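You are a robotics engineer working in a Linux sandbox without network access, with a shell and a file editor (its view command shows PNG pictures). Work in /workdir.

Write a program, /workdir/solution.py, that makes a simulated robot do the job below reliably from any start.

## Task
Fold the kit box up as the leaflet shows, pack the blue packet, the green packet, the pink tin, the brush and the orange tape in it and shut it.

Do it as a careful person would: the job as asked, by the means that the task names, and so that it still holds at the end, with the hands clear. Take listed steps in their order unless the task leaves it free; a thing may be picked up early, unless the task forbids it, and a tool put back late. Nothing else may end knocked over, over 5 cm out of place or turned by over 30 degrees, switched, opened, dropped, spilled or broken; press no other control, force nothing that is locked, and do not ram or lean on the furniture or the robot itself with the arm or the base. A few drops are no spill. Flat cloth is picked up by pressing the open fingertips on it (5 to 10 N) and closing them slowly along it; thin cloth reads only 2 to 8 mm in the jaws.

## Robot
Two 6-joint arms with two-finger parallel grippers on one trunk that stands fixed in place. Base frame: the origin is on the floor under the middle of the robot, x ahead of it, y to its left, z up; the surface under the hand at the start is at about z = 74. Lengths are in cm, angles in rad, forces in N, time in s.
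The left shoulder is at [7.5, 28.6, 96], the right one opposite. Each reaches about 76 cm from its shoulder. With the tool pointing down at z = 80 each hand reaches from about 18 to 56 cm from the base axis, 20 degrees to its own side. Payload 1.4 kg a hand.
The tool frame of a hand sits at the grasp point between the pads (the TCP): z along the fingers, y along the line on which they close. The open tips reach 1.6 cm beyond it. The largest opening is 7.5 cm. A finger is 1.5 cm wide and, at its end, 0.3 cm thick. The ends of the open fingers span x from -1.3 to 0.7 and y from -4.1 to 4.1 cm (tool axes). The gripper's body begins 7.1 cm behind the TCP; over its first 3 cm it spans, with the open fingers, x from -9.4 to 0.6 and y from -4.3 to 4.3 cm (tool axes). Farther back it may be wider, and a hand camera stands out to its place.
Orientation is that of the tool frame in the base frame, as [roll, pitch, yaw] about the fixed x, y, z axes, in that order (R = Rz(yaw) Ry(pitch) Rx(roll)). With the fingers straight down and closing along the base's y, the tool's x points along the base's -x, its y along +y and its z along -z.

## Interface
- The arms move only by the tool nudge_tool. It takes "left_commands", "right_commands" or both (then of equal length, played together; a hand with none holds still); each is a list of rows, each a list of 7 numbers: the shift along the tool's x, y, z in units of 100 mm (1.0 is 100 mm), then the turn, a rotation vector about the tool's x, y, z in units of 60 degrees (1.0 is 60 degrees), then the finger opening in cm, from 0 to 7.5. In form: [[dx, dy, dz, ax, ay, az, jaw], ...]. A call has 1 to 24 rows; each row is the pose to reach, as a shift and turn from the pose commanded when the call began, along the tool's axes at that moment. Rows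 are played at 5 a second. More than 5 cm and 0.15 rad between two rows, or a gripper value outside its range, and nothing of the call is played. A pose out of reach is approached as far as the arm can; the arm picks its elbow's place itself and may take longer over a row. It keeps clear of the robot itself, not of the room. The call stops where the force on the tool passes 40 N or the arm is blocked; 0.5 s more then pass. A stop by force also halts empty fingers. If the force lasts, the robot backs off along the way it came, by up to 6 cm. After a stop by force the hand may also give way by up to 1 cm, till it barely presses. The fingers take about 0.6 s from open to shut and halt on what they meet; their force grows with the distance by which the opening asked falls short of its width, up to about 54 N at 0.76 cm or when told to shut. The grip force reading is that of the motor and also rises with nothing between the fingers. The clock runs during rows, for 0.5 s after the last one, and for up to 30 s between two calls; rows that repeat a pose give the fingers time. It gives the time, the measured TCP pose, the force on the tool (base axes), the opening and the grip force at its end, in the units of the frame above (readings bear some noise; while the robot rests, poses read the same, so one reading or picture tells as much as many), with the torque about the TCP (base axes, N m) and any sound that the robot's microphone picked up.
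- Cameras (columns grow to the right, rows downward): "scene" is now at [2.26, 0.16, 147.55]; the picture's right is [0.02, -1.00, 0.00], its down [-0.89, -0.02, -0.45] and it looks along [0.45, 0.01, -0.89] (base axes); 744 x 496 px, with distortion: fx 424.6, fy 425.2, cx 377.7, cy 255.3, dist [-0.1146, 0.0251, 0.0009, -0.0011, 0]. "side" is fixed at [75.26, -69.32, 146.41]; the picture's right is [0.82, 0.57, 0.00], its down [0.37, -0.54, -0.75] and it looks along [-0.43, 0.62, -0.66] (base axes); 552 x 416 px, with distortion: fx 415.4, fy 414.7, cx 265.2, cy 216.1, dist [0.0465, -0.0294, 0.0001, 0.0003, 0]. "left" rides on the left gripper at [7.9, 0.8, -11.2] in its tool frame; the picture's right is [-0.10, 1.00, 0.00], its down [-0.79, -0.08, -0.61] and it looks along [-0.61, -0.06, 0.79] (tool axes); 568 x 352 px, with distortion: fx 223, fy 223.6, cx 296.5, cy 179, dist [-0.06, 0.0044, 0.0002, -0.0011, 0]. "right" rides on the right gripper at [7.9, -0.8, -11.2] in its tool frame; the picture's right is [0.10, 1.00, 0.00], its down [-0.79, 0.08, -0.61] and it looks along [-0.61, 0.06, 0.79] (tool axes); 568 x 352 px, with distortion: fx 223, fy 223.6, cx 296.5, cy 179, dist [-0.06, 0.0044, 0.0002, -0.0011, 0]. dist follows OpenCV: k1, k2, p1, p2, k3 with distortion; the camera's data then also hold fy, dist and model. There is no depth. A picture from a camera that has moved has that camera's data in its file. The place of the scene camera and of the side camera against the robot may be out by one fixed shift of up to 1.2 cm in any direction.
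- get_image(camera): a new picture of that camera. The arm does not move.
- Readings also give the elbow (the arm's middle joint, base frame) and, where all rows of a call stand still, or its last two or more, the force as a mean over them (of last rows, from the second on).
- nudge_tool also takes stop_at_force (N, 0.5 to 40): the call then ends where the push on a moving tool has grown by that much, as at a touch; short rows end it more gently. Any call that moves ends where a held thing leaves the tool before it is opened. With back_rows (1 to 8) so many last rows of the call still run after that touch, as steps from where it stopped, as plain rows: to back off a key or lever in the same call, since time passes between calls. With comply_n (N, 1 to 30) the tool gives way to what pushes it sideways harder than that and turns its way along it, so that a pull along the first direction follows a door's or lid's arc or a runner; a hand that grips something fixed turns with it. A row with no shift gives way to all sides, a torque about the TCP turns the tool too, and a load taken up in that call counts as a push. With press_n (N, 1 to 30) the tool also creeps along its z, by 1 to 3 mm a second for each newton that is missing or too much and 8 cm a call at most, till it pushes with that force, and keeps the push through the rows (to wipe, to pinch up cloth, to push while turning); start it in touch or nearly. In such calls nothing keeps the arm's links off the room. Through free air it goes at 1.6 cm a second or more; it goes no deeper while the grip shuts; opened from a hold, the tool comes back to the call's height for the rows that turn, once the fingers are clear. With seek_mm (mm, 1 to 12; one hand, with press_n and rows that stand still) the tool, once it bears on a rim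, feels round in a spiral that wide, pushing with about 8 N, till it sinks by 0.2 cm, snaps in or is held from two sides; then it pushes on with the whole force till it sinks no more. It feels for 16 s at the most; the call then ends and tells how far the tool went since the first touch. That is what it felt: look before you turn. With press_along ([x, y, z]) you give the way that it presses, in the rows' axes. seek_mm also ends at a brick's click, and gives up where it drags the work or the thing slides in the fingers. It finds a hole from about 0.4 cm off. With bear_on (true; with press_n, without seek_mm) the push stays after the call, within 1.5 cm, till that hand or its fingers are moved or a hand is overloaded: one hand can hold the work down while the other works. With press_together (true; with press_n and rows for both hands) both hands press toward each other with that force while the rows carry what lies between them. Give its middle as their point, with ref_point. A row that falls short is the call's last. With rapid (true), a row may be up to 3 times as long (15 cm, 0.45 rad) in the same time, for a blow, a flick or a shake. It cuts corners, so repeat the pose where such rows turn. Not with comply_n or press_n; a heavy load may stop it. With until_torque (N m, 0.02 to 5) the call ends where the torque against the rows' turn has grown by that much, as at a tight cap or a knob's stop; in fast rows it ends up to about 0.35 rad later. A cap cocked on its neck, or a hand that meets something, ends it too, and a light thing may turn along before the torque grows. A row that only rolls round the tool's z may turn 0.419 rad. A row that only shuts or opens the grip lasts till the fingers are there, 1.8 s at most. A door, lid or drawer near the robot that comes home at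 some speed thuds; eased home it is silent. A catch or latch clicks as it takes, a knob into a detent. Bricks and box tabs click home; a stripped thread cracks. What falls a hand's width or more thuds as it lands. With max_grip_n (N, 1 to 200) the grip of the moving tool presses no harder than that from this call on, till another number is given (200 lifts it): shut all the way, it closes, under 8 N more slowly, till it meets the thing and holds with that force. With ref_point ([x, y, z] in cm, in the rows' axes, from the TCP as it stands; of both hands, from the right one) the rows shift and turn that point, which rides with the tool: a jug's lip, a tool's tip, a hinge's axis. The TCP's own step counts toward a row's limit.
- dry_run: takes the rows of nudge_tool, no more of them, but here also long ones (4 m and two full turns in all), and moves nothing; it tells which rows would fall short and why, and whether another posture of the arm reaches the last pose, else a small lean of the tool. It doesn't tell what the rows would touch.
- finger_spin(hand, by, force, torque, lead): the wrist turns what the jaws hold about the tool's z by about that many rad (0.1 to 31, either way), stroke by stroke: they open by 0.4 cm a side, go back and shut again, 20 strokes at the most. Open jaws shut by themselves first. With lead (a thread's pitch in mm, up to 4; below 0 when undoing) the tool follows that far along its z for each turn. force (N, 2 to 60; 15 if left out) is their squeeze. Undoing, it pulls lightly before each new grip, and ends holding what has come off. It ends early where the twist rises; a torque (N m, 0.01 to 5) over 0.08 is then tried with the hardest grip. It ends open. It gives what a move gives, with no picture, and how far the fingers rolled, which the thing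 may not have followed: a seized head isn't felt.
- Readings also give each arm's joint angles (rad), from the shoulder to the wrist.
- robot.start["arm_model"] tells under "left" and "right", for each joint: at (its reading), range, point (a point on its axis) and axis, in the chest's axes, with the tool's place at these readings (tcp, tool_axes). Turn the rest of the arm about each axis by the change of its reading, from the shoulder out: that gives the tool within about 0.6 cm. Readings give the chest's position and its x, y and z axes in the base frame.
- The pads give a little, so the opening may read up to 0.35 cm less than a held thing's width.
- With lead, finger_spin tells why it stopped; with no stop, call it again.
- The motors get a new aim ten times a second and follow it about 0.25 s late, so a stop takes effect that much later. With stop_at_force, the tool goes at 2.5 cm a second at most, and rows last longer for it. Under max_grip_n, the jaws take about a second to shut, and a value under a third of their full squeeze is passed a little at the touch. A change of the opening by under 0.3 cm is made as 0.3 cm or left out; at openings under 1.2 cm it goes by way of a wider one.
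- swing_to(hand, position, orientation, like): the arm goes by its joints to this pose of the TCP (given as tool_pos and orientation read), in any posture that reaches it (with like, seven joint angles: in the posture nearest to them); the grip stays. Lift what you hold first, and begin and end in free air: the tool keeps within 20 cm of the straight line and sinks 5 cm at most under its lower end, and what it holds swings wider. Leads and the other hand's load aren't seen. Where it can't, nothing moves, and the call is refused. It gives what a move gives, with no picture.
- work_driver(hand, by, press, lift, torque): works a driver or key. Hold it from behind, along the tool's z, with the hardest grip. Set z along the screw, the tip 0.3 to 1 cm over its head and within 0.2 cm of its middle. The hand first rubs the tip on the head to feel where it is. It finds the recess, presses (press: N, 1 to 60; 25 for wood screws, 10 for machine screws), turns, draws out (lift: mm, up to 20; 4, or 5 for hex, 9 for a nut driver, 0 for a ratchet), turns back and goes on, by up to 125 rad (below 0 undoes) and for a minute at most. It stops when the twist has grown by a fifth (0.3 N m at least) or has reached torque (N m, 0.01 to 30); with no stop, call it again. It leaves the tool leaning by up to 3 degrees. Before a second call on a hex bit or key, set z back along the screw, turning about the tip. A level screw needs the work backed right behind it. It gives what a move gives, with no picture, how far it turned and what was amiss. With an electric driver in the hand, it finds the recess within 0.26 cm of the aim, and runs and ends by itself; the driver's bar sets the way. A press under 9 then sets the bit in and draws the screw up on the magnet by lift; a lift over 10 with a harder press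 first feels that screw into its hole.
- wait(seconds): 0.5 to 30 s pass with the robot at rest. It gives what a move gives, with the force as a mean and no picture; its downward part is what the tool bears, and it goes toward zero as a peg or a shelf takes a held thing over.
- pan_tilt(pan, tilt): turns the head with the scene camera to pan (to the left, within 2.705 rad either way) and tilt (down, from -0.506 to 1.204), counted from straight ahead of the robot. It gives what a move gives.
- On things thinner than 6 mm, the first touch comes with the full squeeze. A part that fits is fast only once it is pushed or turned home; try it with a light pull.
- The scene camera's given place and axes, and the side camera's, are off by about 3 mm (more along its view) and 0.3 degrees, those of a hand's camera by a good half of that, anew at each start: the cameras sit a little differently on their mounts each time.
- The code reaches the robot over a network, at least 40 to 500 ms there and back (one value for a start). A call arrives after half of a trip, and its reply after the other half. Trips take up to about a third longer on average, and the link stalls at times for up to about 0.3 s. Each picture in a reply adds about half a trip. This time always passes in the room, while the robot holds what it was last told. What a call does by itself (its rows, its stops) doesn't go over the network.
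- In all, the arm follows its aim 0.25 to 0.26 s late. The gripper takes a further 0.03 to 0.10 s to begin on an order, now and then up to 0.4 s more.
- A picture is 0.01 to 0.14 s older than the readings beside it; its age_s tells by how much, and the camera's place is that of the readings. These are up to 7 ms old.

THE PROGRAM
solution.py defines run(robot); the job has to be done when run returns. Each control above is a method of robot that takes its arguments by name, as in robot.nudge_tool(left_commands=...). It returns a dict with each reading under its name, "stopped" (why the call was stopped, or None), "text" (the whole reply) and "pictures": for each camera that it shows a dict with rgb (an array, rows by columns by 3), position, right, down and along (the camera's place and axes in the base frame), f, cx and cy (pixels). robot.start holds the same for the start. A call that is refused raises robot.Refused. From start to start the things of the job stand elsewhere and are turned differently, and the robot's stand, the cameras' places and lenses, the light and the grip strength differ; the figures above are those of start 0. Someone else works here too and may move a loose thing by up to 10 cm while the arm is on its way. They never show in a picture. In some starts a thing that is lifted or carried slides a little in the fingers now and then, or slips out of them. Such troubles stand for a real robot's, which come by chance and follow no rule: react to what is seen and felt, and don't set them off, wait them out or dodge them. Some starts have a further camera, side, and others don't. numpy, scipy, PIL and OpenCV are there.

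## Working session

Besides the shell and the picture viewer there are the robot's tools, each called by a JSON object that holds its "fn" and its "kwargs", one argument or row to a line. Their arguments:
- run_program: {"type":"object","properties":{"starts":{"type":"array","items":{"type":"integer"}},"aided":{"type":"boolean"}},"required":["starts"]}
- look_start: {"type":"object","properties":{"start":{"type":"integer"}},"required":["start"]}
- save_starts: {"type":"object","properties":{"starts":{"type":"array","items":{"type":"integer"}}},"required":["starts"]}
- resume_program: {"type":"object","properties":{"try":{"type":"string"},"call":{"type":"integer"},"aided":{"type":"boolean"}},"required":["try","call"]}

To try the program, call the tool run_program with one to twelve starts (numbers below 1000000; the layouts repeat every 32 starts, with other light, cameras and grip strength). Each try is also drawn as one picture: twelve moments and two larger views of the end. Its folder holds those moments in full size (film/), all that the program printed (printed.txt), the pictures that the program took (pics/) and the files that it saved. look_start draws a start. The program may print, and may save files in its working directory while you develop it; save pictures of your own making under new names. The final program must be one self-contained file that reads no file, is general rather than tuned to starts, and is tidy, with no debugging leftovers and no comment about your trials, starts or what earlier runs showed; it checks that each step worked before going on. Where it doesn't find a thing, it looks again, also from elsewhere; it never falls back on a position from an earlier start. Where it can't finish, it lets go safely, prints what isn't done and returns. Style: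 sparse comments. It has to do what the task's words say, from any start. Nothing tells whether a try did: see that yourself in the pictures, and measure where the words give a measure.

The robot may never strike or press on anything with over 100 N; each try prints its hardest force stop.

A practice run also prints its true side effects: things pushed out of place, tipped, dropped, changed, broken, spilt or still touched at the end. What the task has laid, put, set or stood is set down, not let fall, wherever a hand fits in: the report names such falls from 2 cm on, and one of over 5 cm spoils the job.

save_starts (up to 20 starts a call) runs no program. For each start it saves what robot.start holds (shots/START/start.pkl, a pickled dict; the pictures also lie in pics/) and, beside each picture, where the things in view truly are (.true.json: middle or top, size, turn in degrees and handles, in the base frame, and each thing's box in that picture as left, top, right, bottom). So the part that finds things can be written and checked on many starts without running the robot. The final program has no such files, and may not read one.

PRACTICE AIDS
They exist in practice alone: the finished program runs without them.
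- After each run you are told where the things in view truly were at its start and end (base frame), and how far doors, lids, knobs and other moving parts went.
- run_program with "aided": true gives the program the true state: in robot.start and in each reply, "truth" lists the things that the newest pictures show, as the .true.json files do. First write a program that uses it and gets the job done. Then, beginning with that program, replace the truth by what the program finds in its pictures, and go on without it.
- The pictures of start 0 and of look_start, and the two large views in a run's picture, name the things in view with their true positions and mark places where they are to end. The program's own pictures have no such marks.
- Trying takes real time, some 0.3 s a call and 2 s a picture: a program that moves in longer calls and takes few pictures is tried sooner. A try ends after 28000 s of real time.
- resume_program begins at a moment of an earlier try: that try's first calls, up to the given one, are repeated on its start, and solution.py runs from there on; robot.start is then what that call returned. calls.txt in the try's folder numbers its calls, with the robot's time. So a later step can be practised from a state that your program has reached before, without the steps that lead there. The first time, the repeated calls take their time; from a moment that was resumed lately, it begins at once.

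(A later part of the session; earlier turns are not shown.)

```bash
cd /workdir; cat src/d_box.py src/e_rig.py
```

```text
# ---------------------------------------------------------------- the box

# Box frame: u across, v from the front wall toward the lid, z up from the table.
CARD = .3


def sprung(angle):
    """Where a crease comes to rest after it was folded so far."""
    return .6 * (angle - 20)


def both_sides(half):
    return half + [(-u, v) for u, v in half[::-1]]


def panel_table():
    """name: parent, middle of the crease, outward direction, outline; all as the blank lies flat."""
    table = {
        'base': (None, (0, 0), (0, 1), both_sides([(10.15, -9.15), (10.15, 9.15)])),
        'front': ('base', (0, -9.15), (0, -1), both_sides([(10.2, -14.2), (10.2, -9.15)])),
        'top': ('front', (0, -14.2), (0, -1), both_sides([(9.85, -14.9), (9.85, -14.2)])),
        'inner': ('top', (0, -14.9), (0, -1), both_sides([(9.55, -19.82), (9.85, -14.9)])),
        'back': ('base', (0, 9.15), (0, 1), both_sides([(10.2, 9.15), (10.2, 14.2)])),
        'lid': ('back', (0, 14.2), (0, 1), both_sides([(9.7, 14.2), (9.7, 31.55)])),
        'flap': ('lid', (0, 31.55), (0, 1), both_sides([(9.4, 31.55), (8.15, 35.92)]))}
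    ear = [(10.5, 8.8), (15.05, 8.8), (15.05, 12.8), (13.9, 14.7), (10.5, 14.7)]
    wing = [(9.7, 15.), (11.6, 16.05), (13.1, 18.), (14.05, 19.6), (14.05, 29.5), (9.7, 31.05)]
    for s, tag in ((1, '+'), (-1, '-')):
        def mirrored(points, t=1):
            return [(s * u, t * v) for u, v in points][::s * t]
        table['side' + tag] = 'base', (10.15 * s, 0), (s, 0), mirrored([(10.15, -8.8), (15.2, -8.8), (15.2, 8.8), (10.15, 8.8)])
        table['front ear' + tag] = 'side' + tag, (12.8 * s, -8.8), (0, -1), mirrored(ear, -1)
        table['back ear' + tag] = 'side' + tag, (12.8 * s, 8.8), (0, 1), mirrored(ear)
        table['wing' + tag] = 'lid', (9.7 * s, 24.5), (s, 0), mirrored(wing)
    return table


class Panel:
    def __init__(self, parent, crease, out, outline):
        self.parent, self.crease, self.out = parent, vec(*crease, CARD / 2), vec(*out, 0)
        self.axis = cross(self.out, EZ)
        self.corners = np.array([(u, v, CARD / 2) for u, v in outline])
        self.length = ((self.corners - self.crease) @ self.out).max()
        self.rim = np.vstack([np.linspace(a, b, int(norm(b - a) / 1.2) + 1, endpoint=False)
                              for a, b in zip(self.corners, np.roll(self.corners, -1, 0))])


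PANELS = {name: Panel(*row) for name, row in panel_table().items()}


def panel_frames(angle):
    """For each panel the motion (R, t) that takes it from lying flat to its place in the box frame."""
    frames = {'base': (np.eye(3), np.zeros(3))}
    for name, panel in PANELS.items():
        if panel.parent:
            Q, (R, t) = rotv(along(angle[name] * DEG, panel.axis)), frames[panel.parent]
            frames[name] = R @ Q, t + turned(R, panel.crease - Q @ panel.crease)
    return frames


def placement(pose):
    return rotv(EZ * pose[2]), vec(pose[0], pose[1], TABLE)


def family(name):
    return [name] + [n for child, panel in PANELS.items() if panel.parent == name for n in family(child)]


class Box:
    def __init__(self, pose):
        self.pose = np.array(pose, float)
        self.angle = dict.fromkeys(PANELS, 0.)

    def angles(self):
        return np.array([list(self.angle.values())])

    def rims(self, skip=(), **angles):
        """Points on the panels' outlines, in the box frame."""
        frames = panel_frames({**self.angle, **angles})
        return np.vstack([PANELS[n].rim[:0 if n in skip else None] @ R.T + t for n, (R, t) in frames.items()])

    def raised(self, skip=(), **angles):
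        points = self.rims(skip, **angles)
        return points[points[:, 2] > 1.2]

    def world(self, points, pose=None):
        R, t = placement(self.pose if pose is None else pose)
        return points @ R.T + t

    def local(self, points):
        R, t = placement(self.pose)
        return (points - t) @ R


# ---------------------------------------------------------------- moving

def badness(margins):
    return np.exp(-margins.clip(-20)).sum(1) + 25 * (margins.min(1) < 0)


class Plan:
    """The alternative of a stroke that a hand is to play."""

    def __init__(self, arm, stroke, i, score, margin):
        self.arm, self.hand, self.stroke = arm, arm.name, stroke.only([i])
        self.keys, self.index, self.score, self.margin = stroke.keys(i), stroke.index[i], score, margin

    def balls(self):
        return self.stroke.balls(self.arm.side)[0]


class Rig:
    """Both arms: playing waypoints, choosing among strokes and travelling clear of things."""

    def __init__(self, robot):
        self.robot = robot
        self.arms = {hand: Arm(hand, robot.start) for hand in HANDS}
        self.room, self.box = Room(), None
        self.random = np.random.default_rng(0)
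        self.clicked, self.last, self.failures, self.cramped = False, None, [], False

    def note(self, reply):
        for arm in self.arms.values():
            arm.read(reply)
        self.clicked |= 'click' in reply['text']
        return reply

    def play(self, arm, aims, jaws, hold=1, may_slip=0, **options):
        rows = []
        for aim, last, jaw in zip(aims, [arm.cmd] + aims, jaws):
            (p0, R0), (p1, R1) = arm.fk(last)[:2], arm.fk(aim)[:2]
            n = int(max(norm(p1 - p0) / 4.5, norm(logr(R0.T @ R1)) / .135)) + 1
            rows += [(last + (aim - last) * i / n, float(np.clip(jaw, 0, 7.5))) for i in range(1, n + 1)]
        rows += rows[-1:] * hold
        for i in range(0, len(rows), 24):
            (p0, R0), commands = arm.aim, []
            for arm.cmd, arm.jaw in rows[i:i + 24]:
                p, R = arm.aim = arm.fk(arm.cmd)[:2]
                commands.append([*(R0.T @ (p - p0) / 10), *(logr(R0.T @ R) / (60 * DEG)), arm.jaw])
            reply = self.note(self.robot.nudge_tool(**{arm.name + '_commands': commands}, **options))
            slip = re.search(r'row (\d+).*left the tool', reply['stopped'] or '')
            if slip and may_slip:
                other, rest = self.arms[OTHER[arm.name]], rows[min(i + int(slip[1]), len(rows) - 1):]
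                holding = other.cmd
                for each in self.arms.values():
                    each.cmd, each.aim = each.q, each.fk(each.q)[:2]
                self.play(other, [holding], [other.jaw], 0)
                return self.play(arm, *map(list, zip(*rest)), 0, may_slip - 1, **options)
            if reply['stopped']:
                for each in self.arms.values():
                    each.lose_track(each.q)
                raise Trouble(f"the {arm.name} arm {reply['stopped']}")
            short = re.search(r'out of reach[^:]*: row (\d+)', reply['text'])
            if short:
                arm.lose_track(rows[i + int(short[1]) - 1][0])
                raise Trouble(f'the {arm.name} arm fell short')

    def move(self, arm, keys, step=2., **options):
        """Go through waypoints in straight lines."""
        theta, (p0, R0), push0, jaw0 = arm.way, arm.planned(), arm.force, arm.jaw
        track, jaws = [], []
        for p, R, jaw, force, moment in keys:
            push, turn = np.r_[force, moment], logr(R0.T @ R)
            n = int(max(norm(p - p0) / step, norm(turn) / min(.11, step * .06), norm(force - push0[:3]) / 4)) + 1
            for t in np.arange(1, n + 1) / n:
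                Rt = R0 @ rotv(turn * t)
                theta = arm.ik(p0 + (p - p0) * t - Rt @ TIP, Rt, theta)[0]
                track.append((theta, push0 + (push - push0) * t))
                jaws.append(jaw0 + (jaw - jaw0) * t if jaw > 0 else 0.)
            p0, R0, push0, jaw0 = p, R, push, jaw
        self.play(arm, arm.commands(track), jaws, **options)

    def settle(self, arm, waypoint, bias, limit):
        """Go to a waypoint against an unknown load; gives how far beyond it the arm had to aim."""
        for again in range(4):
            self.move(arm, [key(waypoint[0] + bias, *waypoint[1:])], step=1.)
            better = np.clip(bias + waypoint[0] - arm.pose()[0], -limit, limit)
            if norm(better - bias) < .25:
                break
            bias = better
        return bias

    def grip(self, arm, jaw, force=200, hold=2):
        self.play(arm, [arm.cmd], [jaw], hold=hold, max_grip_n=force)
        return arm.width

    def obstacles(self, skip=()):
        points = [self.box.world(self.box.raised(skip))] if self.box else []
        return np.vstack(points + [self.room.loose(skip)])

    def shunned(self, hand, stroke):
        """What it costs each alternative to resemble one that has failed."""
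        return sum(4 * np.exp(-norm(stroke.tip[:, 0] - f.keys[0][0]) / 4 - norm(norm(stroke.R[:, 0] - f.keys[0][1])) / .4)
                   for f in self.failures if f.hand == hand)

    def choose(self, stroke, points=None, others=None, hands=HANDS, paired=False):
        """The best alternative of a stroke, by its margins to the arm's limits and to things."""
        best = None
        for hand in hands:
            arm, s = self.arms[hand], stroke
            tip, R, twist = strained(s.tip, s.R, s.force)
            q, spare = posture(arm.side, s.tip, s.R)[:2]
            jump = abs(np.diff(q, axis=1)).max((1, 2), initial=0)
            M = np.c_[np.minimum(spare, posture(arm.side, tip, R)[1]).min(1) - 1, (.22 - twist.max(1)) * 40, (1.3 - jump) * 6,
                      2 * floor_gap(s.tip, s.R, s.jaw).min(1), self.room.footing(s.tip, s.R, s.jaw, s.force)]
            cost = s.cost + self.shunned(hand, s)
            rank = badness(M) + cost
            order = np.argsort(rank)
            for first in range(0, len(order), 250):
                keep = order[first:first + 250]
                if best and rank[keep[0]] > min(best.score, 30):
                    break
                part = s.only(keep)
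                balls = part.balls(arm.side)
                planned = balls[:, :s.tip.shape[1]]
                margins = [M[keep], 2 * plate_gap(balls).min(1) - .4, self.room.gap(planned).min(1),
                           planned[..., len(BALLS):, 2].min((1, 2)) - TABLE - 5]
                if points is not None:
                    margins.append(2 * hand_gap(part.tip, part.R, part.jaw, points).min(1))
                if paired:
                    margins.append(np.min([arm_gap(balls[:, k], other) for k, other in enumerate(others[:s.tip.shape[1]])], 0) - 2.5)
                elif others is not None:
                    margins.append(arm_gap(balls, others).min(1) - 3)
                margins = np.column_stack(margins)
                score = badness(margins) + cost[keep]
                i = score.argmin()
                if best is None or score[i] < best.score:
                    best = Plan(arm, part, i, score[i], margins[i].min())
                    best.margins = margins[i]
        return best

    def clearances(self, arm, q, jaw, points, carried):
        tip, R = tip_pose(arm.side, q)
        forearm = posture(arm.side, tip, R)[2]
        balls = covering(tip, R, jaw, forearm)
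        low = np.minimum(floor_gap(tip, R, jaw), tip[..., 2] - abs(R[..., 2, 1]) * jaw / 2 - TABLE)
        gaps = [plate_gap(balls) + 1, self.room.gap(balls), arm_gap(balls, self.arms[OTHER[arm.name]].balls()) - 2,
                low - 1 - carried, hand_gap(tip - carried * EZ, R, jaw, points), hand_gap(tip, R, jaw, points),
                np.maximum(norm(forearm[..., :2] - vec(2, 0)) - 12, 10 - forearm[..., 0]).min(-1)]
        return np.stack(gaps, -1)

    def travel(self, arm, goal, carried=0., speed=.13):
        """Go by the joints to a waypoint, round whatever is in the way."""
        tip, R, jaw = goal[:3]
        start, end = arm.way, arm.ik(tip - R @ TIP, R, posture(arm.side, tip, R)[0])[0]
        wide, points = max(jaw, arm.width), self.obstacles()
        ends = self.clearances(arm, np.array([start, end]), wide, points, carried)

        def samples(route):
            legs = [np.linspace(a, b, int(abs(b - a).max() / speed) + 2)[1:] for a, b in zip(route, route[1:])]
            return np.vstack(legs)

        def lifted(q, by):
            return q - by * vec(0, 1, 0, -.5, 0, 0)

        best = None
        for attempt in range(120):
            if attempt < 4:
                by = .12 * attempt
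                route = [start, lifted(start, by), lifted(end, by), end] if by else [start, end]
            else:
                noise = self.random.normal(size=(2, 6)) * vec(.2, .2, .2, .3, .3, .3) * min(2., attempt / 30)
                share = self.random.uniform(0, .4, 2)
                vias = np.array([start + (end - start) * share[0], end + (start - end) * share[1]])
                route = [start, *np.clip(lifted(vias, self.random.uniform(0, .45)) + noise, LOW + .1, HIGH - .1), end]
            q = samples(route)
            need = np.minimum.reduce([np.full((len(q), 1), 2.) + 0 * ends[0]] +
                                     [e - .2 + 3 * abs(q - at).max(1)[:, None] for e, at in zip(ends, (start, end))])
            slack = (self.clearances(arm, q, wide, points, carried) - need).min()
            if best is None or slack > best[0]:
                best = slack, q
            if slack > 0:
                break
        if best[0] < -1.2:
            raise Cramped(f'no free way for the {arm.name} arm')
        self.play(arm, arm.commands([(q, np.zeros(6)) for q in best[1]]), [jaw] * len(best[1]))

    def park(self, arm, others=None):
        """Draw an arm back, clear of where the other one is and is going."""
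        turn, reach = grid((-10, 5, 20, 35, 50), (21, 26))
        out = along(np.cos(turn * DEG), EX) + along(arm.side * np.sin(turn * DEG), EY)
        stroke = Stroke([key(vec(6, 30 * arm.side, 97) + along(reach, out), frame(.2 * out - EZ, -out), arm.jaw)],
                        cost=abs(turn - 35) / 50 + reach / 100)
        there = self.arms[OTHER[arm.name]].balls()
        plan = self.choose(stroke, others=there if others is None else np.vstack([there, others]), hands=[arm.name])
        if norm(arm.planned()[0] - plan.keys[0][0]) > 1:
            self.travel(arm, plan.keys[0])

    def begin(self, plan):
        self.park(self.arms[OTHER[plan.hand]], plan.balls())
        self.last = plan
        self.travel(plan.arm, plan.keys[0])

    def withdraw(self, arm):
        """Let go, back away from the work and take up the thread after a stop."""
        for attempt in range(3):
            try:
                tip, R = arm.pose()
                jaw = 7.5 if arm.width > .5 else 3.
                if tip[2] < TABLE + 20 and attempt < 2:
                    self.move(arm, [key(tip, R, arm.jaw)])
                    self.grip(arm, jaw)
                    back, up, inward = grid((0, 2, 4.5), (0, 3, 6), (0, 3, 6))
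                    away = tip - along(back, R[:, 2])
                    end = away + along(up, EZ) + along(inward, unit((vec(6, 30 * arm.side, 0) - tip) * vec(1, 1, 0)))
                    stroke = Stroke([key(away, R, jaw), key(end, R, jaw)], cost=9 - back - .7 * up + .2 * inward)
                    self.move(arm, self.choose(stroke, others=self.arms[OTHER[arm.name]].balls(), hands=[arm.name]).keys)
                if arm.lost:
                    q, (p, R) = arm.q.copy(), arm.fk(arm.q)[:2]
                    self.note(self.robot.swing_to(hand=arm.name, position=list(p), like=list(np.insert(q, 2, 0)),
                                                  orientation=list(Rotation.from_matrix(R).as_euler('xyz'))))
                    arm.cmd, arm.aim, arm.goal, arm.lost = q, (p, R), None, False
                return
            except (Trouble, self.robot.Refused):
                continue
```

```bash
cd /workdir; cat src/g_strokes.py
```

```text
# ---------------------------------------------------------------- strokes, in the box frame

CREASE = 35.                                             # N cm that a long crease resists with
SPAN = {'side': 7., 'wing': 3.5, 'flap': 5., 'inne': 2.4}


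def free_edge(box, name):
    """The middle of a panel's free edge, and the panel's slope against the table in degrees."""
    panel, (R, t) = PANELS[name], panel_frames(box.angle)[name]
    out = R @ panel.out
    return R @ (panel.crease + panel.length * panel.out) + t, wrap(np.arctan2(out[2], out @ panel.out) / DEG - 130, 360) + 130


def heading(slope):
    return along(np.cos(slope * DEG), EY) + along(np.sin(slope * DEG), EZ)


def rolled(panel, roll, rock, flip):
    """The tool with its pads along a crease: rolled about it from upright, and rocked in the pads' plane."""
    return spin(panel.axis, roll * DEG) @ spin(panel.out, rock * DEG) @ frame(-EZ, along(flip, panel.axis))


def stations(name, coarse):
    span = SPAN[name[:4]]
    return np.linspace(-span, span, 3 if coarse else 5), (1, -1), np.arange(-36, 37, 12 if coarse else 6)


def pinch_stroke(box, name, coarse=False):
    """One fingertip presses down and slides into the crease, so the other clamps the edge and takes it up as the hand rolls."""
    panel, (edge, slope) = PANELS[name], free_edge(box, name)
    t, flip, rock, top = grid(*stations(name, coarse), [32] if coarse else (26, 32, 37, 42))
    span = (panel.length + .7 * (name == 'inner')) * np.cos(slope * DEG)
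    crease = vec(*edge[:2], CARD) - span * panel.out + along(t, panel.axis)

    def at(roll, jaw, behind, press=0., moment=0., pull=0., lift=0.):
        R, press, wide = rolled(panel, roll, rock, flip), along(press + 0 * t, EZ), max(jaw, span + .3)
        corner = turned(R, along(.65 * np.clip(-8 * R[:, 2, 0], -1, 1), EX) + along(flip * (wide / 2 + .1), EY))
        return key(crease - behind * panel.out - corner + lift * EZ, R, jaw, -press - along(pull, panel.out), moment * panel.axis - cross(corner, press + along(np.minimum(pull, 0), panel.out)))

    jaw, snug = min(7.5, span + (1.8 if name == 'inner' else 1.5)), span + .45
    keys = [at(-3, jaw, jaw - span - .7, lift=lift) for lift in (6, 1, 0)]
    keys += [at(-3, jaw, jaw - span - .7, 12, -1.3 * jaw), at(-3, snug, .3, 12, -1.3 * span), at(-3, snug, .3, 28, -3 * span, 3)]
    ask, half = span - (1.3 if slope < 7 or name == 'inner' else 2.2), 7 + top / 2
    for roll, press, moment, pull in ((2, 28, 10, 4), (7, 28, 25, 3), (14, 27, 40, 0),
                                      (half, 30 - .2 * half, 40, -.18 * half), (top, 30 - .2 * top, 45, -.18 * top)):
        keys.append(at(roll, ask, .3, press, moment, pull))
    return Stroke(keys, abs(t) / 100 + abs(rock) / 25 + (42 - top) / 14, top=top)


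def capture_keys(box, name, t, flip, rock, lean):
    """Waypoints that bring a raised panel between the pads; and how deep it then lies."""
    panel, (edge, slope) = PANELS[name], free_edge(box, name)
    R, tilt = rolled(panel, -lean, rock, flip), spin(panel.axis, -lean * DEG)
    corner = .65 * abs(np.sin(rock * DEG))
    hover = .45 * (edge[2] > 1.7)
    depth = np.minimum(3., (edge[2] - hover - .3 * np.sin(lean * DEG)) / np.cos(lean * DEG) - corner)
    skew_angle = np.clip(90 - lean - slope, -20, 65)
    jaw = np.minimum(7.5, (depth + corner) * np.tan(abs(skew_angle) * DEG) + 2.4)
    outer = edge + along(t, panel.axis) - along(depth, tilt @ EZ)
    touch = -3. * EZ * (not hover)

    def at(opening, gap, force=0 * EZ, lift=0.):
        return key(outer + gap * panel.out - along(opening / 2, tilt @ panel.out) + along(lift, tilt @ EZ), R, opening, force)

    keys = [at(jaw, 1.1, lift=lift) for lift in (depth + 2.5, .3 * (not hover))]
    return keys + [at(jaw, 1.1, touch), at(jaw, -.2, touch), at(jaw - 1.8, -.2, touch)], depth, skew_angle


def capture_cost(depth, skew_angle, rock):
    return np.exp((skew_angle - 46) / 6) + np.exp((1.1 - depth) * 2.5) + abs(rock) / 60


def roll_stroke(box, name, coarse=False):
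    """Take a panel by its faces and roll it far over, so that it springs back to about upright."""
    panel, slope = PANELS[name], free_edge(box, name)[1]
    leans = np.minimum(coarse[:1] if coarse else (0, 8, 16, 24, 32, 40), max(0., 88 - slope))
    t, flip, rock, lean, top = grid(*stations(name, coarse), leans, (28,) if name == 'flap' else coarse[1:] if coarse else (30, 40, 48, 55, 61))
    keys, depth, skew_angle = capture_keys(box, name, t, flip, rock, lean)

    def at(roll, lift, load=1., jaw=0., back=0.):
        out = spin(panel.axis, roll * DEG) @ EZ
        offset = along(panel.length - depth + back, out) + lift * EZ
        force = -3 * load * EZ
        return key(panel.crease + along(t, panel.axis) + offset, rolled(panel, roll, rock, flip), jaw, force,
                   load * CREASE * panel.axis - cross(offset, force))

    keys += [at(-lean, .6, .8), at(top / 3 - lean / 2, .6), at(top * .7, .4), at(top, 0), at(top / 2, .2, .5),
             at(0 * top, .2, 0), at(0 * top, .2, 0, 3.), at(0 * top, 0, 0, 3., depth + 1.5)]
    risk = capture_cost(depth, skew_angle, rock)
    return Stroke(keys, risk + (top.max() - top) / 4, risk=risk, top=top + 90)


def flatten_stroke(box, name, coarse=False):
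    """The back of the shut fingers bears on an upright panel's edge and lays it flat onto its parent."""
    panel, start = PANELS[name], box.angle[name]
    t, flip, rock = grid(*stations(name, coarse))

    def at(angle, down, inward, gap=0., lift=0.):
        Q = rotv(panel.axis * angle * DEG)
        if angle < 110:
            tip = Q @ (panel.length * panel.out - CARD / 2 * EZ) + .6 * panel.out - .9 * EZ
        else:
            tip = Q @ ((panel.length - .9) * panel.out - CARD / 2 * EZ) + .3 * panel.out
        tip = panel.crease + tip + along(t, panel.axis) + along(lift + .5 * abs(np.sin(rock * DEG)), EZ) + gap * panel.out
        return key(tip, rolled(panel, 0, rock, flip), 0., -down * EZ - inward * panel.out)

    most = 20 if 'side' in name else 13
    keys = [at(start, 0, 0, 1, 5), at(start, 0, 0, 1), at(start, 0, 0), at(95, .3, 1.2), at(115, 1.2, 2.5), at(135, 4, 3.5),
            at(147, .65 * most, 4), at(160, most, 3), at(175, most, 2), at(150, 5, 1.5), at(115, 1, 1), at(88, 0, 0), at(88, 0, 0, .5, 5)]
    return Stroke(keys[::2] if coarse else keys, cost=abs(t) / 100 + abs(rock) / 30)


def folding_strokes(box, name):
    """Coarse versions of what it takes to stand a panel up."""
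    def at(angle):
        later = Box(box.pose)
        later.angle = {**box.angle, name: max(angle, box.angle[name])}
        return later
    first = [pinch_stroke(box, name, True), roll_stroke(at(24), name, (20, 30))] if box.angle[name] < 45 else []
    return first + [roll_stroke(at(50), name, (16, 36))]


def ear_stroke(box, name, coarse=False):
    """Take an ear of an upright side from above and turn it in."""
    panel, start = PANELS[name], box.angle[name]
    outward = np.sign(panel.crease[0]) * EX
    reach, flip, rock, end = grid((3.9, 4.5), (1, -1), (-14, -7, 0, 7, 14), [162 if start > -10 else 100] if coarse else (65, 100, 130, 150, 162, 170))

    def at(angle, side=88., jaw=0., lift=0.):
        R, t = panel_frames({**box.angle, panel.parent: side})[panel.parent]
        Q = R @ spin(panel.axis, (angle + 0 * reach) * DEG)
        tip = R @ panel.crease + t + turned(Q, along(reach, panel.out)) + (lift + .5) * EZ
        return key(tip, Q @ spin(EZ, rock * DEG) @ frame(-outward, along(flip, panel.out)), jaw)

    side = (box.angle[panel.parent] + 88) / 2
    keys = [at(start, side, 4., 5.), at(start, side, 4.)] + [at(start + (end - start) * k / 4) for k in range(5)]
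    rest = np.maximum(sprung(end), start)
    keys += [at((end + rest) / 2), at(rest, 94), at(rest, 92, 2.5), at(rest, 92, 2.5, 5.)]
    return Stroke(keys, abs(rock) / 30 + (170 - end) / 8 + 4.5 - reach, panel.out[1], top=end)


def hold_stroke(box, press, near):
    """Press the shut fingers on a panel that lies flat."""
    frames = panel_frames(box.angle)
    spots = [(u, v, CARD) for name, vs in (('front', [-12]), ('base', [-5, 0, 3, 5.5]), ('back', [11.7]), ('lid', [17, 22]))
             for v in vs for u in (-5, 0, 5) if frames[name][0][2, 2] > .995]
    spots, R = np.array(spots), leanings(30, 15, 12)
    i, j = (a.astype(int) for a in grid(range(len(spots)), range(len(R))))
    tip, R = spots[i], R[j]
    keys = [key(tip + 7 * EZ, R), key(tip + EZ, R), key(tip, R, 0, -press * EZ)]
    return Stroke(keys, cost=norm(tip - near) / 10 + 4 * (1 + R[:, 2, 2]) + (abs(tip[:, 1]) > 9) * press / 8)


def wall_point(front, slope, reach):
    """A point on the inner wall's outer face, given the front wall's and the inner wall's slopes."""
    hinge = PANELS['front'].crease + 5.05 * heading(180 - front) + .7 * heading(180 - (front + slope) / 2)
    return hinge + reach * heading(180 - slope) - CARD / 2 * heading(90 - slope)


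def raise_stroke(box, coarse=False):
    """Roll the inner wall up, pushing it toward the box so that the crease beyond it bends; then stand the front wall up."""
    panel, lying = PANELS['front'], box.angle['front']
    leans = np.minimum((38,) if coarse else (30, 38, 45), 95 - free_edge(box, 'inner')[1])
    t, flip, rock, lean = grid(*stations('inner', coarse), leans)
    keys, depth, skew_angle = capture_keys(box, 'inner', t, flip, rock, lean)

    def at(front, slope, force=0 * EZ, moment=0., jaw=0., reach=5.62 - depth):
        offset = along(reach, heading(180 - slope))
        tip = panel.crease + 5.05 * heading(180 - front) + offset + along(t, panel.axis)
        return key(tip, rolled(panel, slope - 90 + 0 * t, rock, flip), jaw, force, moment * CREASE * panel.axis - cross(offset, force))

    push = vec(0, 8.5, -2.5)
    keys += [at(lying, 90 - lean), at(0, 90 - lean, push, .5)] + [at(0, slope, push, .8) for slope in (90 - lean / 2, 90, 107, 124)]
    keys += [at(30, 124, EY, .8), at(62, 126, 3.5 * EY, .4), at(92, 134, vec(0, 7, -2))]
    keys += [at(55, 105), at(55, 105, jaw=3.), at(55, 105, jaw=3., reach=7.5)]
    risk = capture_cost(depth, skew_angle, rock)
    return Stroke(keys, risk, -1, risk=risk)


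def tuck_stroke():
    """One fingertip tips the inner wall over the ears, the other stands the front wall up; only then the first rolls it down, and both squeeze."""
    panel = PANELS['inner']
    flip, rock = grid((1, -1), (0, 7, 14))
    aside, rock = along(3 * flip, panel.axis), -rock * flip

    def at(front, slope, lean, slack, inward=0., down=0., gap=0., lift=0.):
        tip, closing, force = wall_point(front, slope, 4.1), heading(lean), vec(0, inward, -down)
        jaw = min(7.5, (tip[1] + 9.3 + 3.7 * np.cos(front * DEG)) / closing[1] + slack)
        middle = tip - gap * heading(90 - slope) - (jaw / 2 + .15 * (slope < 200)) * closing + lift * EZ
        return key(middle + aside, rolled(panel, -lean, rock, flip), jaw, force, cross(tip - middle, force))

    keys = [at(45, 99, 45, 9, gap=gap, lift=lift) for gap, lift in ((2.5, 5), (2.5, 0), (0, 0))]
    keys += [at(*row) for row in ((56, 120, 45, 9, 1), (64, 138, 45, 2.4, 1.5), (70, 148, 46, .2, 2, .5), (80, 153, 45, 0, 3.5, .5), (89, 157, 39, 0, 5, .5),
                                  (89, 180, 30, .3, 2, 5), (89, 212, 22, 1.3, 0, 11), (89, 235, 14, 1, 0, 10), (90, 252, 5, .2, 1, 4))]
    foot, upright, heeled = vec(0, -8.8, 1.4) + aside, rolled(panel, 0 * flip, rock, flip), rolled(panel, 0 * flip, -25 * flip, flip)
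    keys += [key(foot, upright), key(foot + .6 * EZ, heeled), key(foot + 7 * EZ, upright, 2.7)]
    return Stroke(keys, abs(rock) / 20, -1)


def handle_keys(box, name, coarse=False):
    """Alternatives for taking an upright wall from above."""
    panel = PANELS[name]
    t, flip, rock = grid(np.linspace(-5, 5, 3), (1, -1), np.arange(-30, 31, 15))
    slope = 90. if name == 'front' else (box.angle[name] + 88) / 2
    out = spin(panel.axis, slope * DEG) @ panel.out
    return panel.crease + along(t, panel.axis) + 2.8 * out - (name == 'front') * .35 * panel.out, rolled(panel, slope - 90, rock, flip), rock


def lid_point(back, slope, reach, inward=0., across=0.):
    """A point so far along the lid from its hinge and so far from its middle plane."""
    return (PANELS['back'].crease + 5.05 * heading(back) + along(reach, heading(slope)) + along(inward, heading(slope + 90))
            + along(across, EX))


def lid_end(box):
    return lid_point(box.angle['back'], box.angle['back'] + box.angle['lid'], 17.35)


def scoop(lean, turn=0.):
    """The tool leans back from the lid, with the fingers' straight edge toward it."""
    return spin(EX, -lean * DEG) @ spin(EZ, turn * DEG) @ frame(-EZ, -EY)


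def lift_stroke(box):
    """Take a wing lightly, so that it can turn between the pads, and lift the lid with it."""
    side, reach, first, last, top = grid((1, -1), (7.5, 9.5), (-15, 0), (0, 10, 20, 30), (66, 76, 86))
    back, slope = box.angle['back'], box.angle['back'] + box.angle['lid']
    tilt = side * (np.where(side > 0, box.angle['wing+'], box.angle['wing-']) - 90)

    def at(share, load=0., jaw=0., away=0.):
        angle = slope + (top - slope) * share
        R = spin(EX, (first + (last - first) * share) * DEG) @ frame(-EZ, EY)
        tip = lid_point(back + .9 * (angle - slope), angle, reach, 2.2, 9.7 * side - 2.2 * np.sin(tilt * DEG))
        return key(tip - away * R[:, :, 2], R, jaw, load * (lid_point(0, angle, .8, 1) - lid_point(0, angle, 0)))

    keys = [at(0, 0, 3., 5), at(0, 0, 3.), at(0)] + [at(k, 2 + 1.5 * k) for k in (.2, .4, .6, .8, 1)]
    keys += [at(.7, 1), at(.4), at(.4, 0, 3.), at(.4, 0, 3., 6)]
    return Stroke(keys, (86 - top) / 8 + np.exp((top - last - 62) / 4) + abs(first) / 30, 1, top=top)


def push_stroke(box):
    """The shut fingers reach under the lid's end and push it over, till it is two thirds shut."""
    t, first_lean, last_turn, last_lean = grid((-5, 0, 5), (25, 32, 40), (-80, -55, -30, 0, 30, 55, 80), (15, 25, 35))
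    first = vec(box.angle['back'], box.angle['lid'])
    upright = vec(118, 0) + max(29, first[1]) * vec(-1, 1)
    depth = np.clip((lid_end(box)[2] - 1.8) / np.cos(first_lean * DEG), 1.5, 3.5)

    def at(back, lid, push=0., down=0., gap=0., lift=0.):
        slope = back + lid
        share = np.clip((slope - 45) / 100, 0, 1)
        lean = first_lean + (last_lean - first_lean) * share
        deep = depth + (5.5 - depth) * min(1., 1.5 * share) + max(0., slope - 118) / 10
        R = scoop(lean, last_turn * share)
        under = lid_point(back, slope, 17.35, -.15, t) + along(deep, R[:, :, 2])
        corner = np.where((slope < 90 - lean)[:, None], under, lid_point(back, slope, 17.35 - deep, -.15, t))
        tip = corner - along(.65 * np.clip(4 * R[:, :, 0] @ heading(slope + 90), -1, 1), R[:, :, 0])
        inward = -heading(slope) * np.clip((115 - slope) / 30, 0, 3) * (push > 0)
        return key(tip + gap * EY + lift * EZ, R, 0., push * heading(slope + 90) + inward - down * EZ)

    keys = [at(*first, gap=5, lift=6), at(*first, gap=5), at(*first, .1)]
    keys += [at(*(first + (upright - first) * k), 1.5 + k) for k in (.2, .4, .6, .8, 1)] + [at(*upright, 2.4)]
    keys += [at(89, 46, 2.5, .5), at(89, 58, 2.5, 1), at(89, 58, gap=5, lift=4)]
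    return Stroke(keys, abs(t) / 20 + abs(last_turn) / 120 + (40 - first_lean) / 15 + (35 - last_lean) / 60, 1)


def clasp_stroke(box):
    """In step with the push: hold the front wall, then lean out of the flap's way, still backing the wall, and leave."""
    t, flip, rock = grid((-5, 0, 5), (1, -1), np.arange(-20, 21, 10))
    R = rolled(PANELS['front'], 0 * t, rock, flip)
    tip = vec(0, -8.8, 2.8) + along(t, EX)
    keys = [key(tip + 6 * EZ, R, 3.), key(tip, R, 3.), key(tip, R)] + [key(tip, R, 0, -12 * EZ, -50 * EX)] * 5
    lean = spin(EX, 30 * DEG)
    tip, R = vec(0, -9.1, 3.3) + along(t, EX) + 1.05 * lean @ EY, lean @ R
    keys += [key(tip, R, 2.1)] * 2 + [key(tip + 4 * lean @ EZ - EY, R, 2.1), key(tip + 5 * EZ - 7 * EY, R, 2.1)]
    return Stroke(keys, abs(t) / 15 + abs(rock) / 20, -1)


def cap_stroke(start, flap):
    """The open fingers straddle the lid's end: one bends the flap in behind the front wall, the other presses the lid home."""
    t, flip, rock, jaw = grid((-5, 0, 5), (1, -1), np.arange(-24, 25, 8), (4.4, 5.))
    rest, reach, taken = min(flap, 90.), 3.15, max(64., start + 2)

    def astride(touch, end, lean, force, lift):
        middle = touch + along(end * jaw / 2, heading(lean)) + along(.65 * abs(np.sin(rock * DEG)) + lift, EZ)
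        return key(middle + along(t, EX), rolled(PANELS['front'], -lean, rock, flip), jaw, force, cross(touch - middle, force))

    def bending(lid, flap, down=2., lift=0.):
        slope, normal = 88 + lid, heading(178 + lid + flap)
        lean = np.arcsin(reach * np.sin(flap * DEG) / jaw) / DEG + slope - 180
        touch = lid_point(88, slope, 17.35) + reach * heading(slope + flap) - CARD / 2 * normal
        return astride(touch, 1, lean, (flap - rest) * .45 / reach * normal - down * EZ, lift)

    def pressing(lid, lean, down, lift=0.):
        return astride(lid_point(88, 88 + lid, 14, -CARD / 2), -1, lean + 0 * t, -down * EZ, lift)

    keys = [bending(start, rest, 0, 5), bending(start, rest, 0, 2), bending(taken, rest)]
    keys += [bending(taken + (70 - taken) * k, rest + (108 - rest) * k, 1.) for k in (1 / 3, 2 / 3, 1)] + [bending(76, 106), bending(81, 101)]
    keys += [pressing(86, 12, 6), pressing(92, -5, 16), pressing(92, -5, 0), pressing(92, -5, 0, 7)]
    return Stroke(keys, abs(t) / 15 + abs(rock) / 20, -1)


def prop_stroke():
    """The shut fingers stand on the table against the back wall."""
    t, flip, rock, lean = grid((-4, 0, 4), (1, -1), np.arange(-24, 25, 8), (12, 19))
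    R = rolled(PANELS['front'], lean, rock, flip)
    tip = along(t, EX) + 9.7 * EY + along(.65 * abs(np.sin(rock * DEG)), EZ)
    keys = [key(tip + vec(0, 4, 9), R), key(tip + vec(0, 2.5, 1), R), key(tip + .7 * EZ, R), key(tip, R, 0, -18 * EZ)]
    return Stroke(keys + [key(tip, R), key(tip + vec(0, 3, 8), R)], abs(t) / 15 + abs(rock) / 20, 1)
```

```bash
cd /workdir; cat src/h_fold.py
```

```text
# ---------------------------------------------------------------- folding

SIDES, WINGS, EARS = ['side+', 'side-'], ['wing+', 'wing-'], ['back ear+', 'back ear-', 'front ear+', 'front ear-']


class Folder(Eyes):
    """Folds the blank up into an open box."""

    def plan(self, stroke, skip=(), others=None, hands=HANDS, paired=False):
        return self.choose(stroke.moved(*placement(self.box.pose)), self.obstacles(skip), others, hands, paired and others is not None)

    def approach(self, make, skip=(), plan=None, others=None, hands=HANDS):
        """Go to a stroke's first waypoint and look from there; gives its waypoints as the box then lies."""
        for attempt in range(3):
            plan = plan or self.plan(make(), skip, others, hands)
            if plan.margin < -.6:
                raise Cramped('no posture for the stroke')
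            self.begin(plan)
            before = self.box.rims(), self.box.pose.copy()
            self.look(plan.hand)
            if norm(self.box.world(self.box.rims()) - self.box.world(*before)).max() < 1.5:
                return plan, self.again(plan, make())
            plan = None
        raise Trouble('the box keeps moving')

    def again(self, plan, stroke):
        return stroke.moved(*placement(self.box.pose)).keys(plan.index)

    def ease(self, strokes, poses):
        """For each pose of the box: the margin that the best alternative of the hardest stroke has."""
        R, t = spin(EZ, poses[:, 2])[:, None, None], np.c_[poses[:, :2], np.full(len(poses), TABLE)][:, None, None]
        worst = np.full(len(poses), 9.)
        for s in strokes:
            tip, tool, force, best = turned(R, s.tip) + t, R @ s.R, turned(R, s.force), np.full(len(poses), -9.)
            jaw = np.broadcast_to(s.jaw, tip.shape[:-1])
            for side in {1, -1} - {-np.sign(s.end[0] * np.cos(self.box.pose[2]))}:
                q, spare, forearm = posture(side, tip, tool)
                *aim, twist = strained(tip, tool, force)
                margin = np.minimum.reduce([spare - 1, posture(side, *aim)[1] - 1, (.24 - twist) * 40]).min(2)
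                margin = np.minimum(margin, np.minimum(2 * floor_gap(tip, tool, jaw).min(2) + 1, (1.3 - abs(np.diff(q, axis=2)).max((2, 3))) * 6))
                margin = np.minimum(margin, self.room.footing(tip, tool, jaw, force))
                k = margin > -3
                balls = covering(tip[k], tool[k], jaw[k], forearm[k])
                margin[k] = np.minimum(margin[k], np.minimum(2 * plate_gap(balls) - .8, self.room.gap(balls)).min(1, initial=9))
                best = np.maximum(best, margin.max(1))
            worst = np.minimum(worst, best)
        return worst

    def contents(self):
        return [name for name, pose in self.room.items.items() if (abs(self.box.local(pose * vec(1, 1, 0))[:2]) < (10, 9)).all()]

    def handles(self):
        return [n for n in ('side+', 'side-', 'front') if self.box.angle[n] > 55 and (n != 'front' or self.clicked)]

    def suit(self, *strokes):
        """Slide the box to where the strokes can be played, unless they can where it is."""
        for attempt in range(3):
            cramped, self.cramped = self.cramped, False
            here = -9. if cramped else self.ease(strokes, self.box.pose[None])[0]
            if here > .6 - .3 * attempt:
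                return
            steps = np.array(grid(np.arange(-12, 13, 2), np.arange(-9, 10, 3), np.arange(-24, 25, 8) * DEG if self.handles() else [0])).T
            poses, rims, contents = self.box.pose + steps, self.box.rims(), self.contents()
            poise, room = np.array([(self.room.poise(points, pose, contents), self.room.fit(points, contents))
                                    for pose in poses for points in [self.box.world(rims, pose)]]).T
            way = norm(steps * vec(1, 1, 20))
            allowed = (poise >= 0) & (room >= min(0., room[way.argmin()])) | (way == 0)
            keep, room = np.argsort(way + 1e3 * ~allowed)[:min(260, allowed.sum())], np.minimum(room, poise + 1)
            ease = self.ease(strokes, poses[keep])
            astray = np.hypot(poses[keep, 1] + 2 * np.cos(poses[keep, 2]), 20 * wrap(poses[keep, 2], np.pi))
            cost = np.exp(1.5 - ease) + way[keep] / 16 + astray / 20 + .5 * np.exp(-room[keep])
            i = (cost * np.where(way[keep] < 3, 1 + 99 * cramped, 1 + cramped * self.random.random(len(keep)))).argmin()
            if ease[i] < here + .3:
                return
            self.release()
            self.slide(poses[keep[i]])

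    def slide(self, goal):
        start, (R1, t1) = self.box.pose.copy(), placement(goal)

        def stroke():
            R0, t0 = placement(self.box.pose)
            if self.handles():
                tip, R, rock = (np.concatenate(a) for a in zip(*[handle_keys(self.box, n) for n in self.handles()]))
                jaw, shut, cost, press, drag = 4., 0., abs(rock) / 30, 0 * EZ, 0 * EZ
            else:
                tools = leanings(20, 20, 8)
                u, v, j = grid((-4, 0, 4), (2, 7), range(len(tools)))
                tip, R = np.c_[u, v, 0 * u + CARD], tools[j.astype(int)]
                jaw = shut = 6.
                cost, press = 30 * abs(R[:, 2, 1]) + abs(u) / 4 + abs(v - 7) / 5, -6 * EZ
                drag = 3.3 * R0.T @ unit(t1 - t0 + 1e-6)
            end, Q = (tip @ R1.T + t1 - t0) @ R0, R0.T @ R1 @ R
            return Stroke([key(tip + 6 * EZ, R, jaw), key(tip, R, jaw), key(tip, R, shut, press + drag), key(end, Q, shut, press + drag),
                           key(end, Q, shut, press), key(end, Q, jaw), key(end + 6 * EZ, Q, jaw)], cost)

        plan, keys = self.approach(stroke, skip=['side+', 'side-', 'front ear+', 'front ear-'] + family('front') if self.handles() else NAMES)
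        self.move(plan.arm, keys[:2])
        if self.handles() and self.grip(plan.arm, 0) < .08:
            raise Trouble('missed the wall')
        self.move(plan.arm, keys[2:3], step=1.5)
        bias = self.settle(plan.arm, keys[3], np.zeros(3), vec(3, 3, 0))
        self.move(plan.arm, [key(keys[4][0] + bias / 3, *keys[4][1:])] + keys[5:], step=1.5)
        old, riding = Box(self.box.pose), {name: self.room.items.pop(name) for name in self.contents()}
        self.box.pose = np.array(goal)
        self.look(plan.hand, 4)
        for name, pose in riding.items():
            self.room.items.setdefault(name, vec(*self.box.world(old.local(pose * vec(1, 1, 0)))[:2], pose[2] + self.box.pose[2] - old.pose[2]))
        self.log('slide', plan, start, goal)

    def pinch(self, name):
        self.release()
        plan, keys = self.approach(lambda: pinch_stroke(self.box, name), family(name))
        arm, out, before = plan.arm, placement(self.box.pose)[0] @ PANELS[name].out, free_edge(self.box, name)[1]
        self.move(arm, keys[:2])
        self.move(arm, keys[2:6], step=1., max_grip_n=21)
        self.grip(arm, keys[6][2], 21, hold=3)
        held = arm.width, arm.squeeze
        self.move(arm, keys[6:], step=.4)
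        end = arm.width, arm.squeeze
        (tip, R), jaw = arm.planned(), min(7.5, arm.width + 2.2)
        self.grip(arm, min(7.5, arm.width + .8), hold=1)
        self.move(arm, [key(tip + .3 * out, R, arm.jaw, -3 * EZ), key(tip + .9 * out + .5 * EZ, R, jaw)])
        self.move(arm, [key(tip + 2.5 * EZ + out, R, 7.5), key(keys[0][0] + EZ, keys[0][1], 7.5)])
        bent = 'top' if name == 'inner' else name
        self.expect(name, self.box.angle[name] + 1, 4)
        self.expect(bent, self.box.angle[bent] + 11, 9)
        self.look(plan.hand)
        self.log('pinch', plan, name, plan.stroke.top, vec(*held, *end))
        if free_edge(self.box, name)[1] < before + 4:
            self.failures.append(plan)

    def capture(self, arm, keys):
        self.move(arm, keys[:2])
        self.move(arm, keys[2:5], step=1.)
        self.grip(arm, 0)
        self.move(arm, keys[5:6], step=1.)
        if arm.width < .08:
            raise Trouble('the panel is not between the fingers')

    def roll(self, name, plan):
        plan, keys = self.approach(lambda: roll_stroke(self.box, name), family(name), plan)
        self.capture(plan.arm, keys)
        self.move(plan.arm, keys[6:9], step=1.5)
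        held = plan.arm.width
        self.move(plan.arm, keys[9:])
        self.expect(name, max(self.box.angle[name], sprung(plan.stroke.top[0])))
        self.look(plan.hand)
        self.log('roll', plan, name, plan.stroke.top, held)

    def flatten(self, name):
        self.suit(flatten_stroke(self.box, name, True))
        plan, keys = self.held(lambda: flatten_stroke(self.box, name), family(name), 16, PANELS[name].crease * EY)
        self.move(plan.arm, keys[:2])
        self.move(plan.arm, keys[2:9], step=1.)
        self.move(plan.arm, keys[9:])
        for each in family(name):
            self.expect(each, *((89, 5) if each == name else (-20, 20)))
        self.look(plan.hand)
        self.log('flatten', plan, name)

    def recover(self):
        for attempt in range(3):
            for arm in sorted(self.arms.values(), key=lambda arm: arm.jaw + arm.width, reverse=True):
                self.withdraw(arm)
            try:
                return self.review()
            except (Trouble, self.robot.Refused) as trouble:
                print(f'standing back: {trouble}')

    def persist(self, what, done, step, tries, names=()):
        """Repeat a step until it shows as done."""
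        self.failures, patience = [], 3
        for attempt in range(tries):
            if done():
                return
            if len(self.failures) >= patience:
                self.cramped, patience = True, patience + 3
            self.cramped |= self.room.poise(self.box.world(self.box.rims()), self.box.pose, self.contents()) < -1.5
            try:
                step()
            except (Trouble, self.robot.Refused) as trouble:
                print(f'{what}: {trouble}')
                self.failures += [self.last] * bool(self.last)
                self.doubt.update(dict.fromkeys(names, 20.))
                self.recover()
                self.cramped = isinstance(trouble, Cramped)
                self.log('review', None)
        if not done():
            raise Trouble(what + ' is not done')

    def fold(self, name, enough=56):
        def step():
            self.suit(*folding_strokes(self.box, name))
            plan = self.plan(roll_stroke(self.box, name), family(name)) if self.box.angle[name] > 6 else None
            if plan and plan.margin > -.3 and (plan.stroke.risk[0] < 3 or self.box.angle[name] > 30):
                self.roll(name, plan)
            else:
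                self.pinch(name)
        self.persist('folding the ' + name, lambda: self.box.angle[name] > enough, step, 20, [name])

    def partners(self, make, skip, hold, around=(), paired=False):
        """The plans for a stroke and for holding the box with the other hand meanwhile."""
        pairs = []
        for hand in HANDS:
            work = self.plan(make(), skip, hands=[hand])
            if work.margin > -.6:
                pairs.append((work, self.plan(hold(), around, work.balls(), [OTHER[hand]], paired)))
                if pairs[-1][1].margin < 1:
                    work = self.plan(make(), skip, pairs[-1][1].balls(), [hand], paired)
                    pairs.append((work, self.plan(hold(), around, work.balls(), [OTHER[hand]], paired)))
        pairs = [p for p in pairs if min(p[0].margin, p[1].margin) > -.6]
        if not pairs:
            raise Cramped('no postures for both hands')
        return min(pairs, key=lambda p: p[0].score + p[1].score)

    def bring(self, plan, make):
        """Like approach, but the other hand stays where it is."""
        if plan.margin < -.6:
            raise Cramped('no posture for the stroke')
        self.last = plan
        self.travel(plan.arm, plan.keys[0])
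        self.look(plan.hand)
        return plan, self.again(plan, make())

    def held(self, make, skip, press, near):
        """Press the box down with one hand and bring the other to the start of a stroke."""
        def hold():
            return hold_stroke(self.box, press, near)
        work, holder = self.partners(make, skip, hold)
        if holder.arm.force[2] > 1 - press or arm_gap(work.balls(), holder.arm.balls()).min() < 3:
            self.release()
            holder, keys = self.approach(hold, (), holder, work.balls(), [holder.hand])
            self.move(holder.arm, keys)
        return self.bring(work, make)

    def release(self):
        for arm in self.arms.values():
            if arm.force[2] < -1 and arm.jaw == 0 and arm.planned()[0][2] < TABLE + 4:
                tip, R = arm.planned()
                if arm.width > .08:
                    self.move(arm, [key(tip, R)])
                    self.grip(arm, 3.)
                self.move(arm, [key(tip, R, arm.jaw), key(vec(*tip[:2], TABLE + 7.5), R, arm.jaw)])

    def fold_ear(self, name, enough=79):
        def step():
            if self.cramped or self.ease([ear_stroke(self.box, name, True)], self.box.pose[None])[0] < 0:
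                self.suit(ear_stroke(self.box, name, True))
            plan, keys = self.held(lambda: ear_stroke(self.box, name), family(PANELS[name].parent), 9, -1.2 * PANELS[name].crease[1] * EY)
            self.move(plan.arm, keys[:2])
            if self.grip(plan.arm, 0) < .08:
                raise Trouble('missed the ear')
            self.move(plan.arm, keys[2:7])
            held = plan.arm.width
            self.move(plan.arm, keys[7:])
            self.expect(name, max(self.box.angle[name], sprung(plan.stroke.top[0])))
            self.look(plan.hand)
            self.log('ear', plan, name, plan.stroke.top, held)
        self.persist('folding the ' + name, lambda: self.box.angle[name] > enough, step, 6, [name])

    def raise_front(self):
        plan, keys = self.held(lambda: raise_stroke(self.box), family('front'), 18, 8 * EY)
        self.capture(plan.arm, keys)
        self.move(plan.arm, keys[6:11], step=1., hold=15)
        self.move(plan.arm, keys[11:14], step=1.5)
        self.move(plan.arm, keys[14:])
        for name, angle, doubt in (('front', 46, 5), ('top', 43, 4), ('inner', 13, 5)):
            self.expect(name, angle, doubt)
        self.look(plan.hand)
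        self.log('raise', plan)

    def tuck(self):
        plan, keys = self.held(tuck_stroke, family('front') + EARS[2:], 16, 8 * EY)
        arm = plan.arm
        self.move(arm, keys[:2])
        self.move(arm, keys[2:8], step=1.5, hold=2, may_slip=3)
        self.move(arm, keys[8:13], step=1., hold=6, may_slip=3, max_grip_n=200)
        self.log('tuck', plan, self.box.local(arm.pose()[0]), arm.width, arm.squeeze)
        self.seat(arm, keys[12][1], *keys[13][:2])
        self.move(arm, [key(*arm.pose(), arm.jaw)])
        self.grip(arm, 2.7 if self.clicked else 7.5)
        self.move(arm, [key(keys[14][0] + (0 if self.clicked else 2) * EZ, keys[14][1], arm.jaw)])
        for name, latched, loose in (('front', 90, 50), ('top', 88, 42), ('inner', 92, 55)):
            self.expect(name, *((latched, 3) if self.clicked else (loose, 15)))
        self.look(plan.hand)
        self.log('tucked', plan, self.clicked)

    def seat(self, arm, upright, foot, heeled):
        """Rock the squeezed wall till its tabs slide over the floor; then bear on it with the gripper's body and ease the grip."""
        u, heel = placement(self.box.pose)[0][:, 0], heeled @ vec(-8.5, 0, -8.7)
        for press in (23, 26):
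            tip = arm.pose()[0]
            for rocking in range(7):
                if arm.width > 1 and not self.clicked:
                    self.move(arm, [key(tip, upright, 0, up * EZ, moment * u) for moment, up in ((110, 3), (-90, -5), (0, 0))], step=.5, may_slip=2)
                    self.log('rock', None, arm.width)
            if self.clicked or not .5 < arm.width < 1.3:
                return
            for force in (12, press, press, press):
                tip = vec(*arm.pose()[0][:2], foot[2])
                self.move(arm, [key(tip, heeled, 0, -force * EZ, .8 * force * cross(EZ, heel))], step=1., hold=2)
                self.log('stroke', None, arm.width, self.box.local(arm.pose()[0]), np.arcsin(arm.pose()[1][2, 0]) / DEG)
                self.grip(arm, 1.6, hold=4)
                self.log('up', None, arm.width)
                if self.clicked:
                    return
                if self.grip(arm, 0, 10, hold=4) > 1.1:
                    break
            self.move(arm, [key(tip, heeled)], step=1.)
            self.grip(arm, 1.6)
            self.move(arm, [key(tip, upright, 1.6)], step=1.)
            self.grip(arm, 0, hold=4)

    def fold_front(self):
        def step():
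            self.suit(tuck_stroke(), *[raise_stroke(self.box, True)] * int(self.box.angle['front'] < 30))
            if self.box.angle['front'] > 30:
                return self.tuck()
            if free_edge(self.box, 'inner')[1] < 10:
                return self.pinch('inner')
            self.raise_front()
        self.persist('rolling the front wall over', lambda: self.clicked, step, 14, family('front'))
        for name in family('front') + SIDES + EARS[2:]:
            self.expect(name, 90., FIXED)
        self.release()

    def crease(self, name):
        """Stand a panel up and press its crease, so that it stays upright."""
        def step():
            self.fold(name)
            self.flatten(name)
            self.pressed.add(name)
        self.persist('creasing the ' + name, lambda: name in self.pressed and self.box.angle[name] > 82, step, 4, family(name))

    def fold_up(self):
        def easiest(names):
            return sorted(names, key=lambda name: -self.ease(folding_strokes(self.box, name), self.box.pose[None])[0])

        def sides():
            for name in easiest(SIDES):
                self.fold(name)

        def flat():
            for name in SIDES:
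                self.crease(name)

        def ears():
            def step():
                self.suit(pinch_stroke(self.box, 'inner', True))
                self.pinch('inner')
            self.persist('lifting the inner wall', lambda: free_edge(self.box, 'inner')[1] > 12, step, 9)
            self.suit(*[ear_stroke(self.box, name, True) for name in EARS])
            for name in EARS:
                self.fold_ear(name)

        def flaps():
            for name in easiest(WINGS):
                self.fold(name)
            self.fold('flap', 48)

        def wings():
            for name in WINGS:
                self.crease(name)
            self.release()

        return [('sides', sides), ('flat', flat), ('ears', ears), ('front', self.fold_front), ('flaps', flaps), ('wings', wings)]
```

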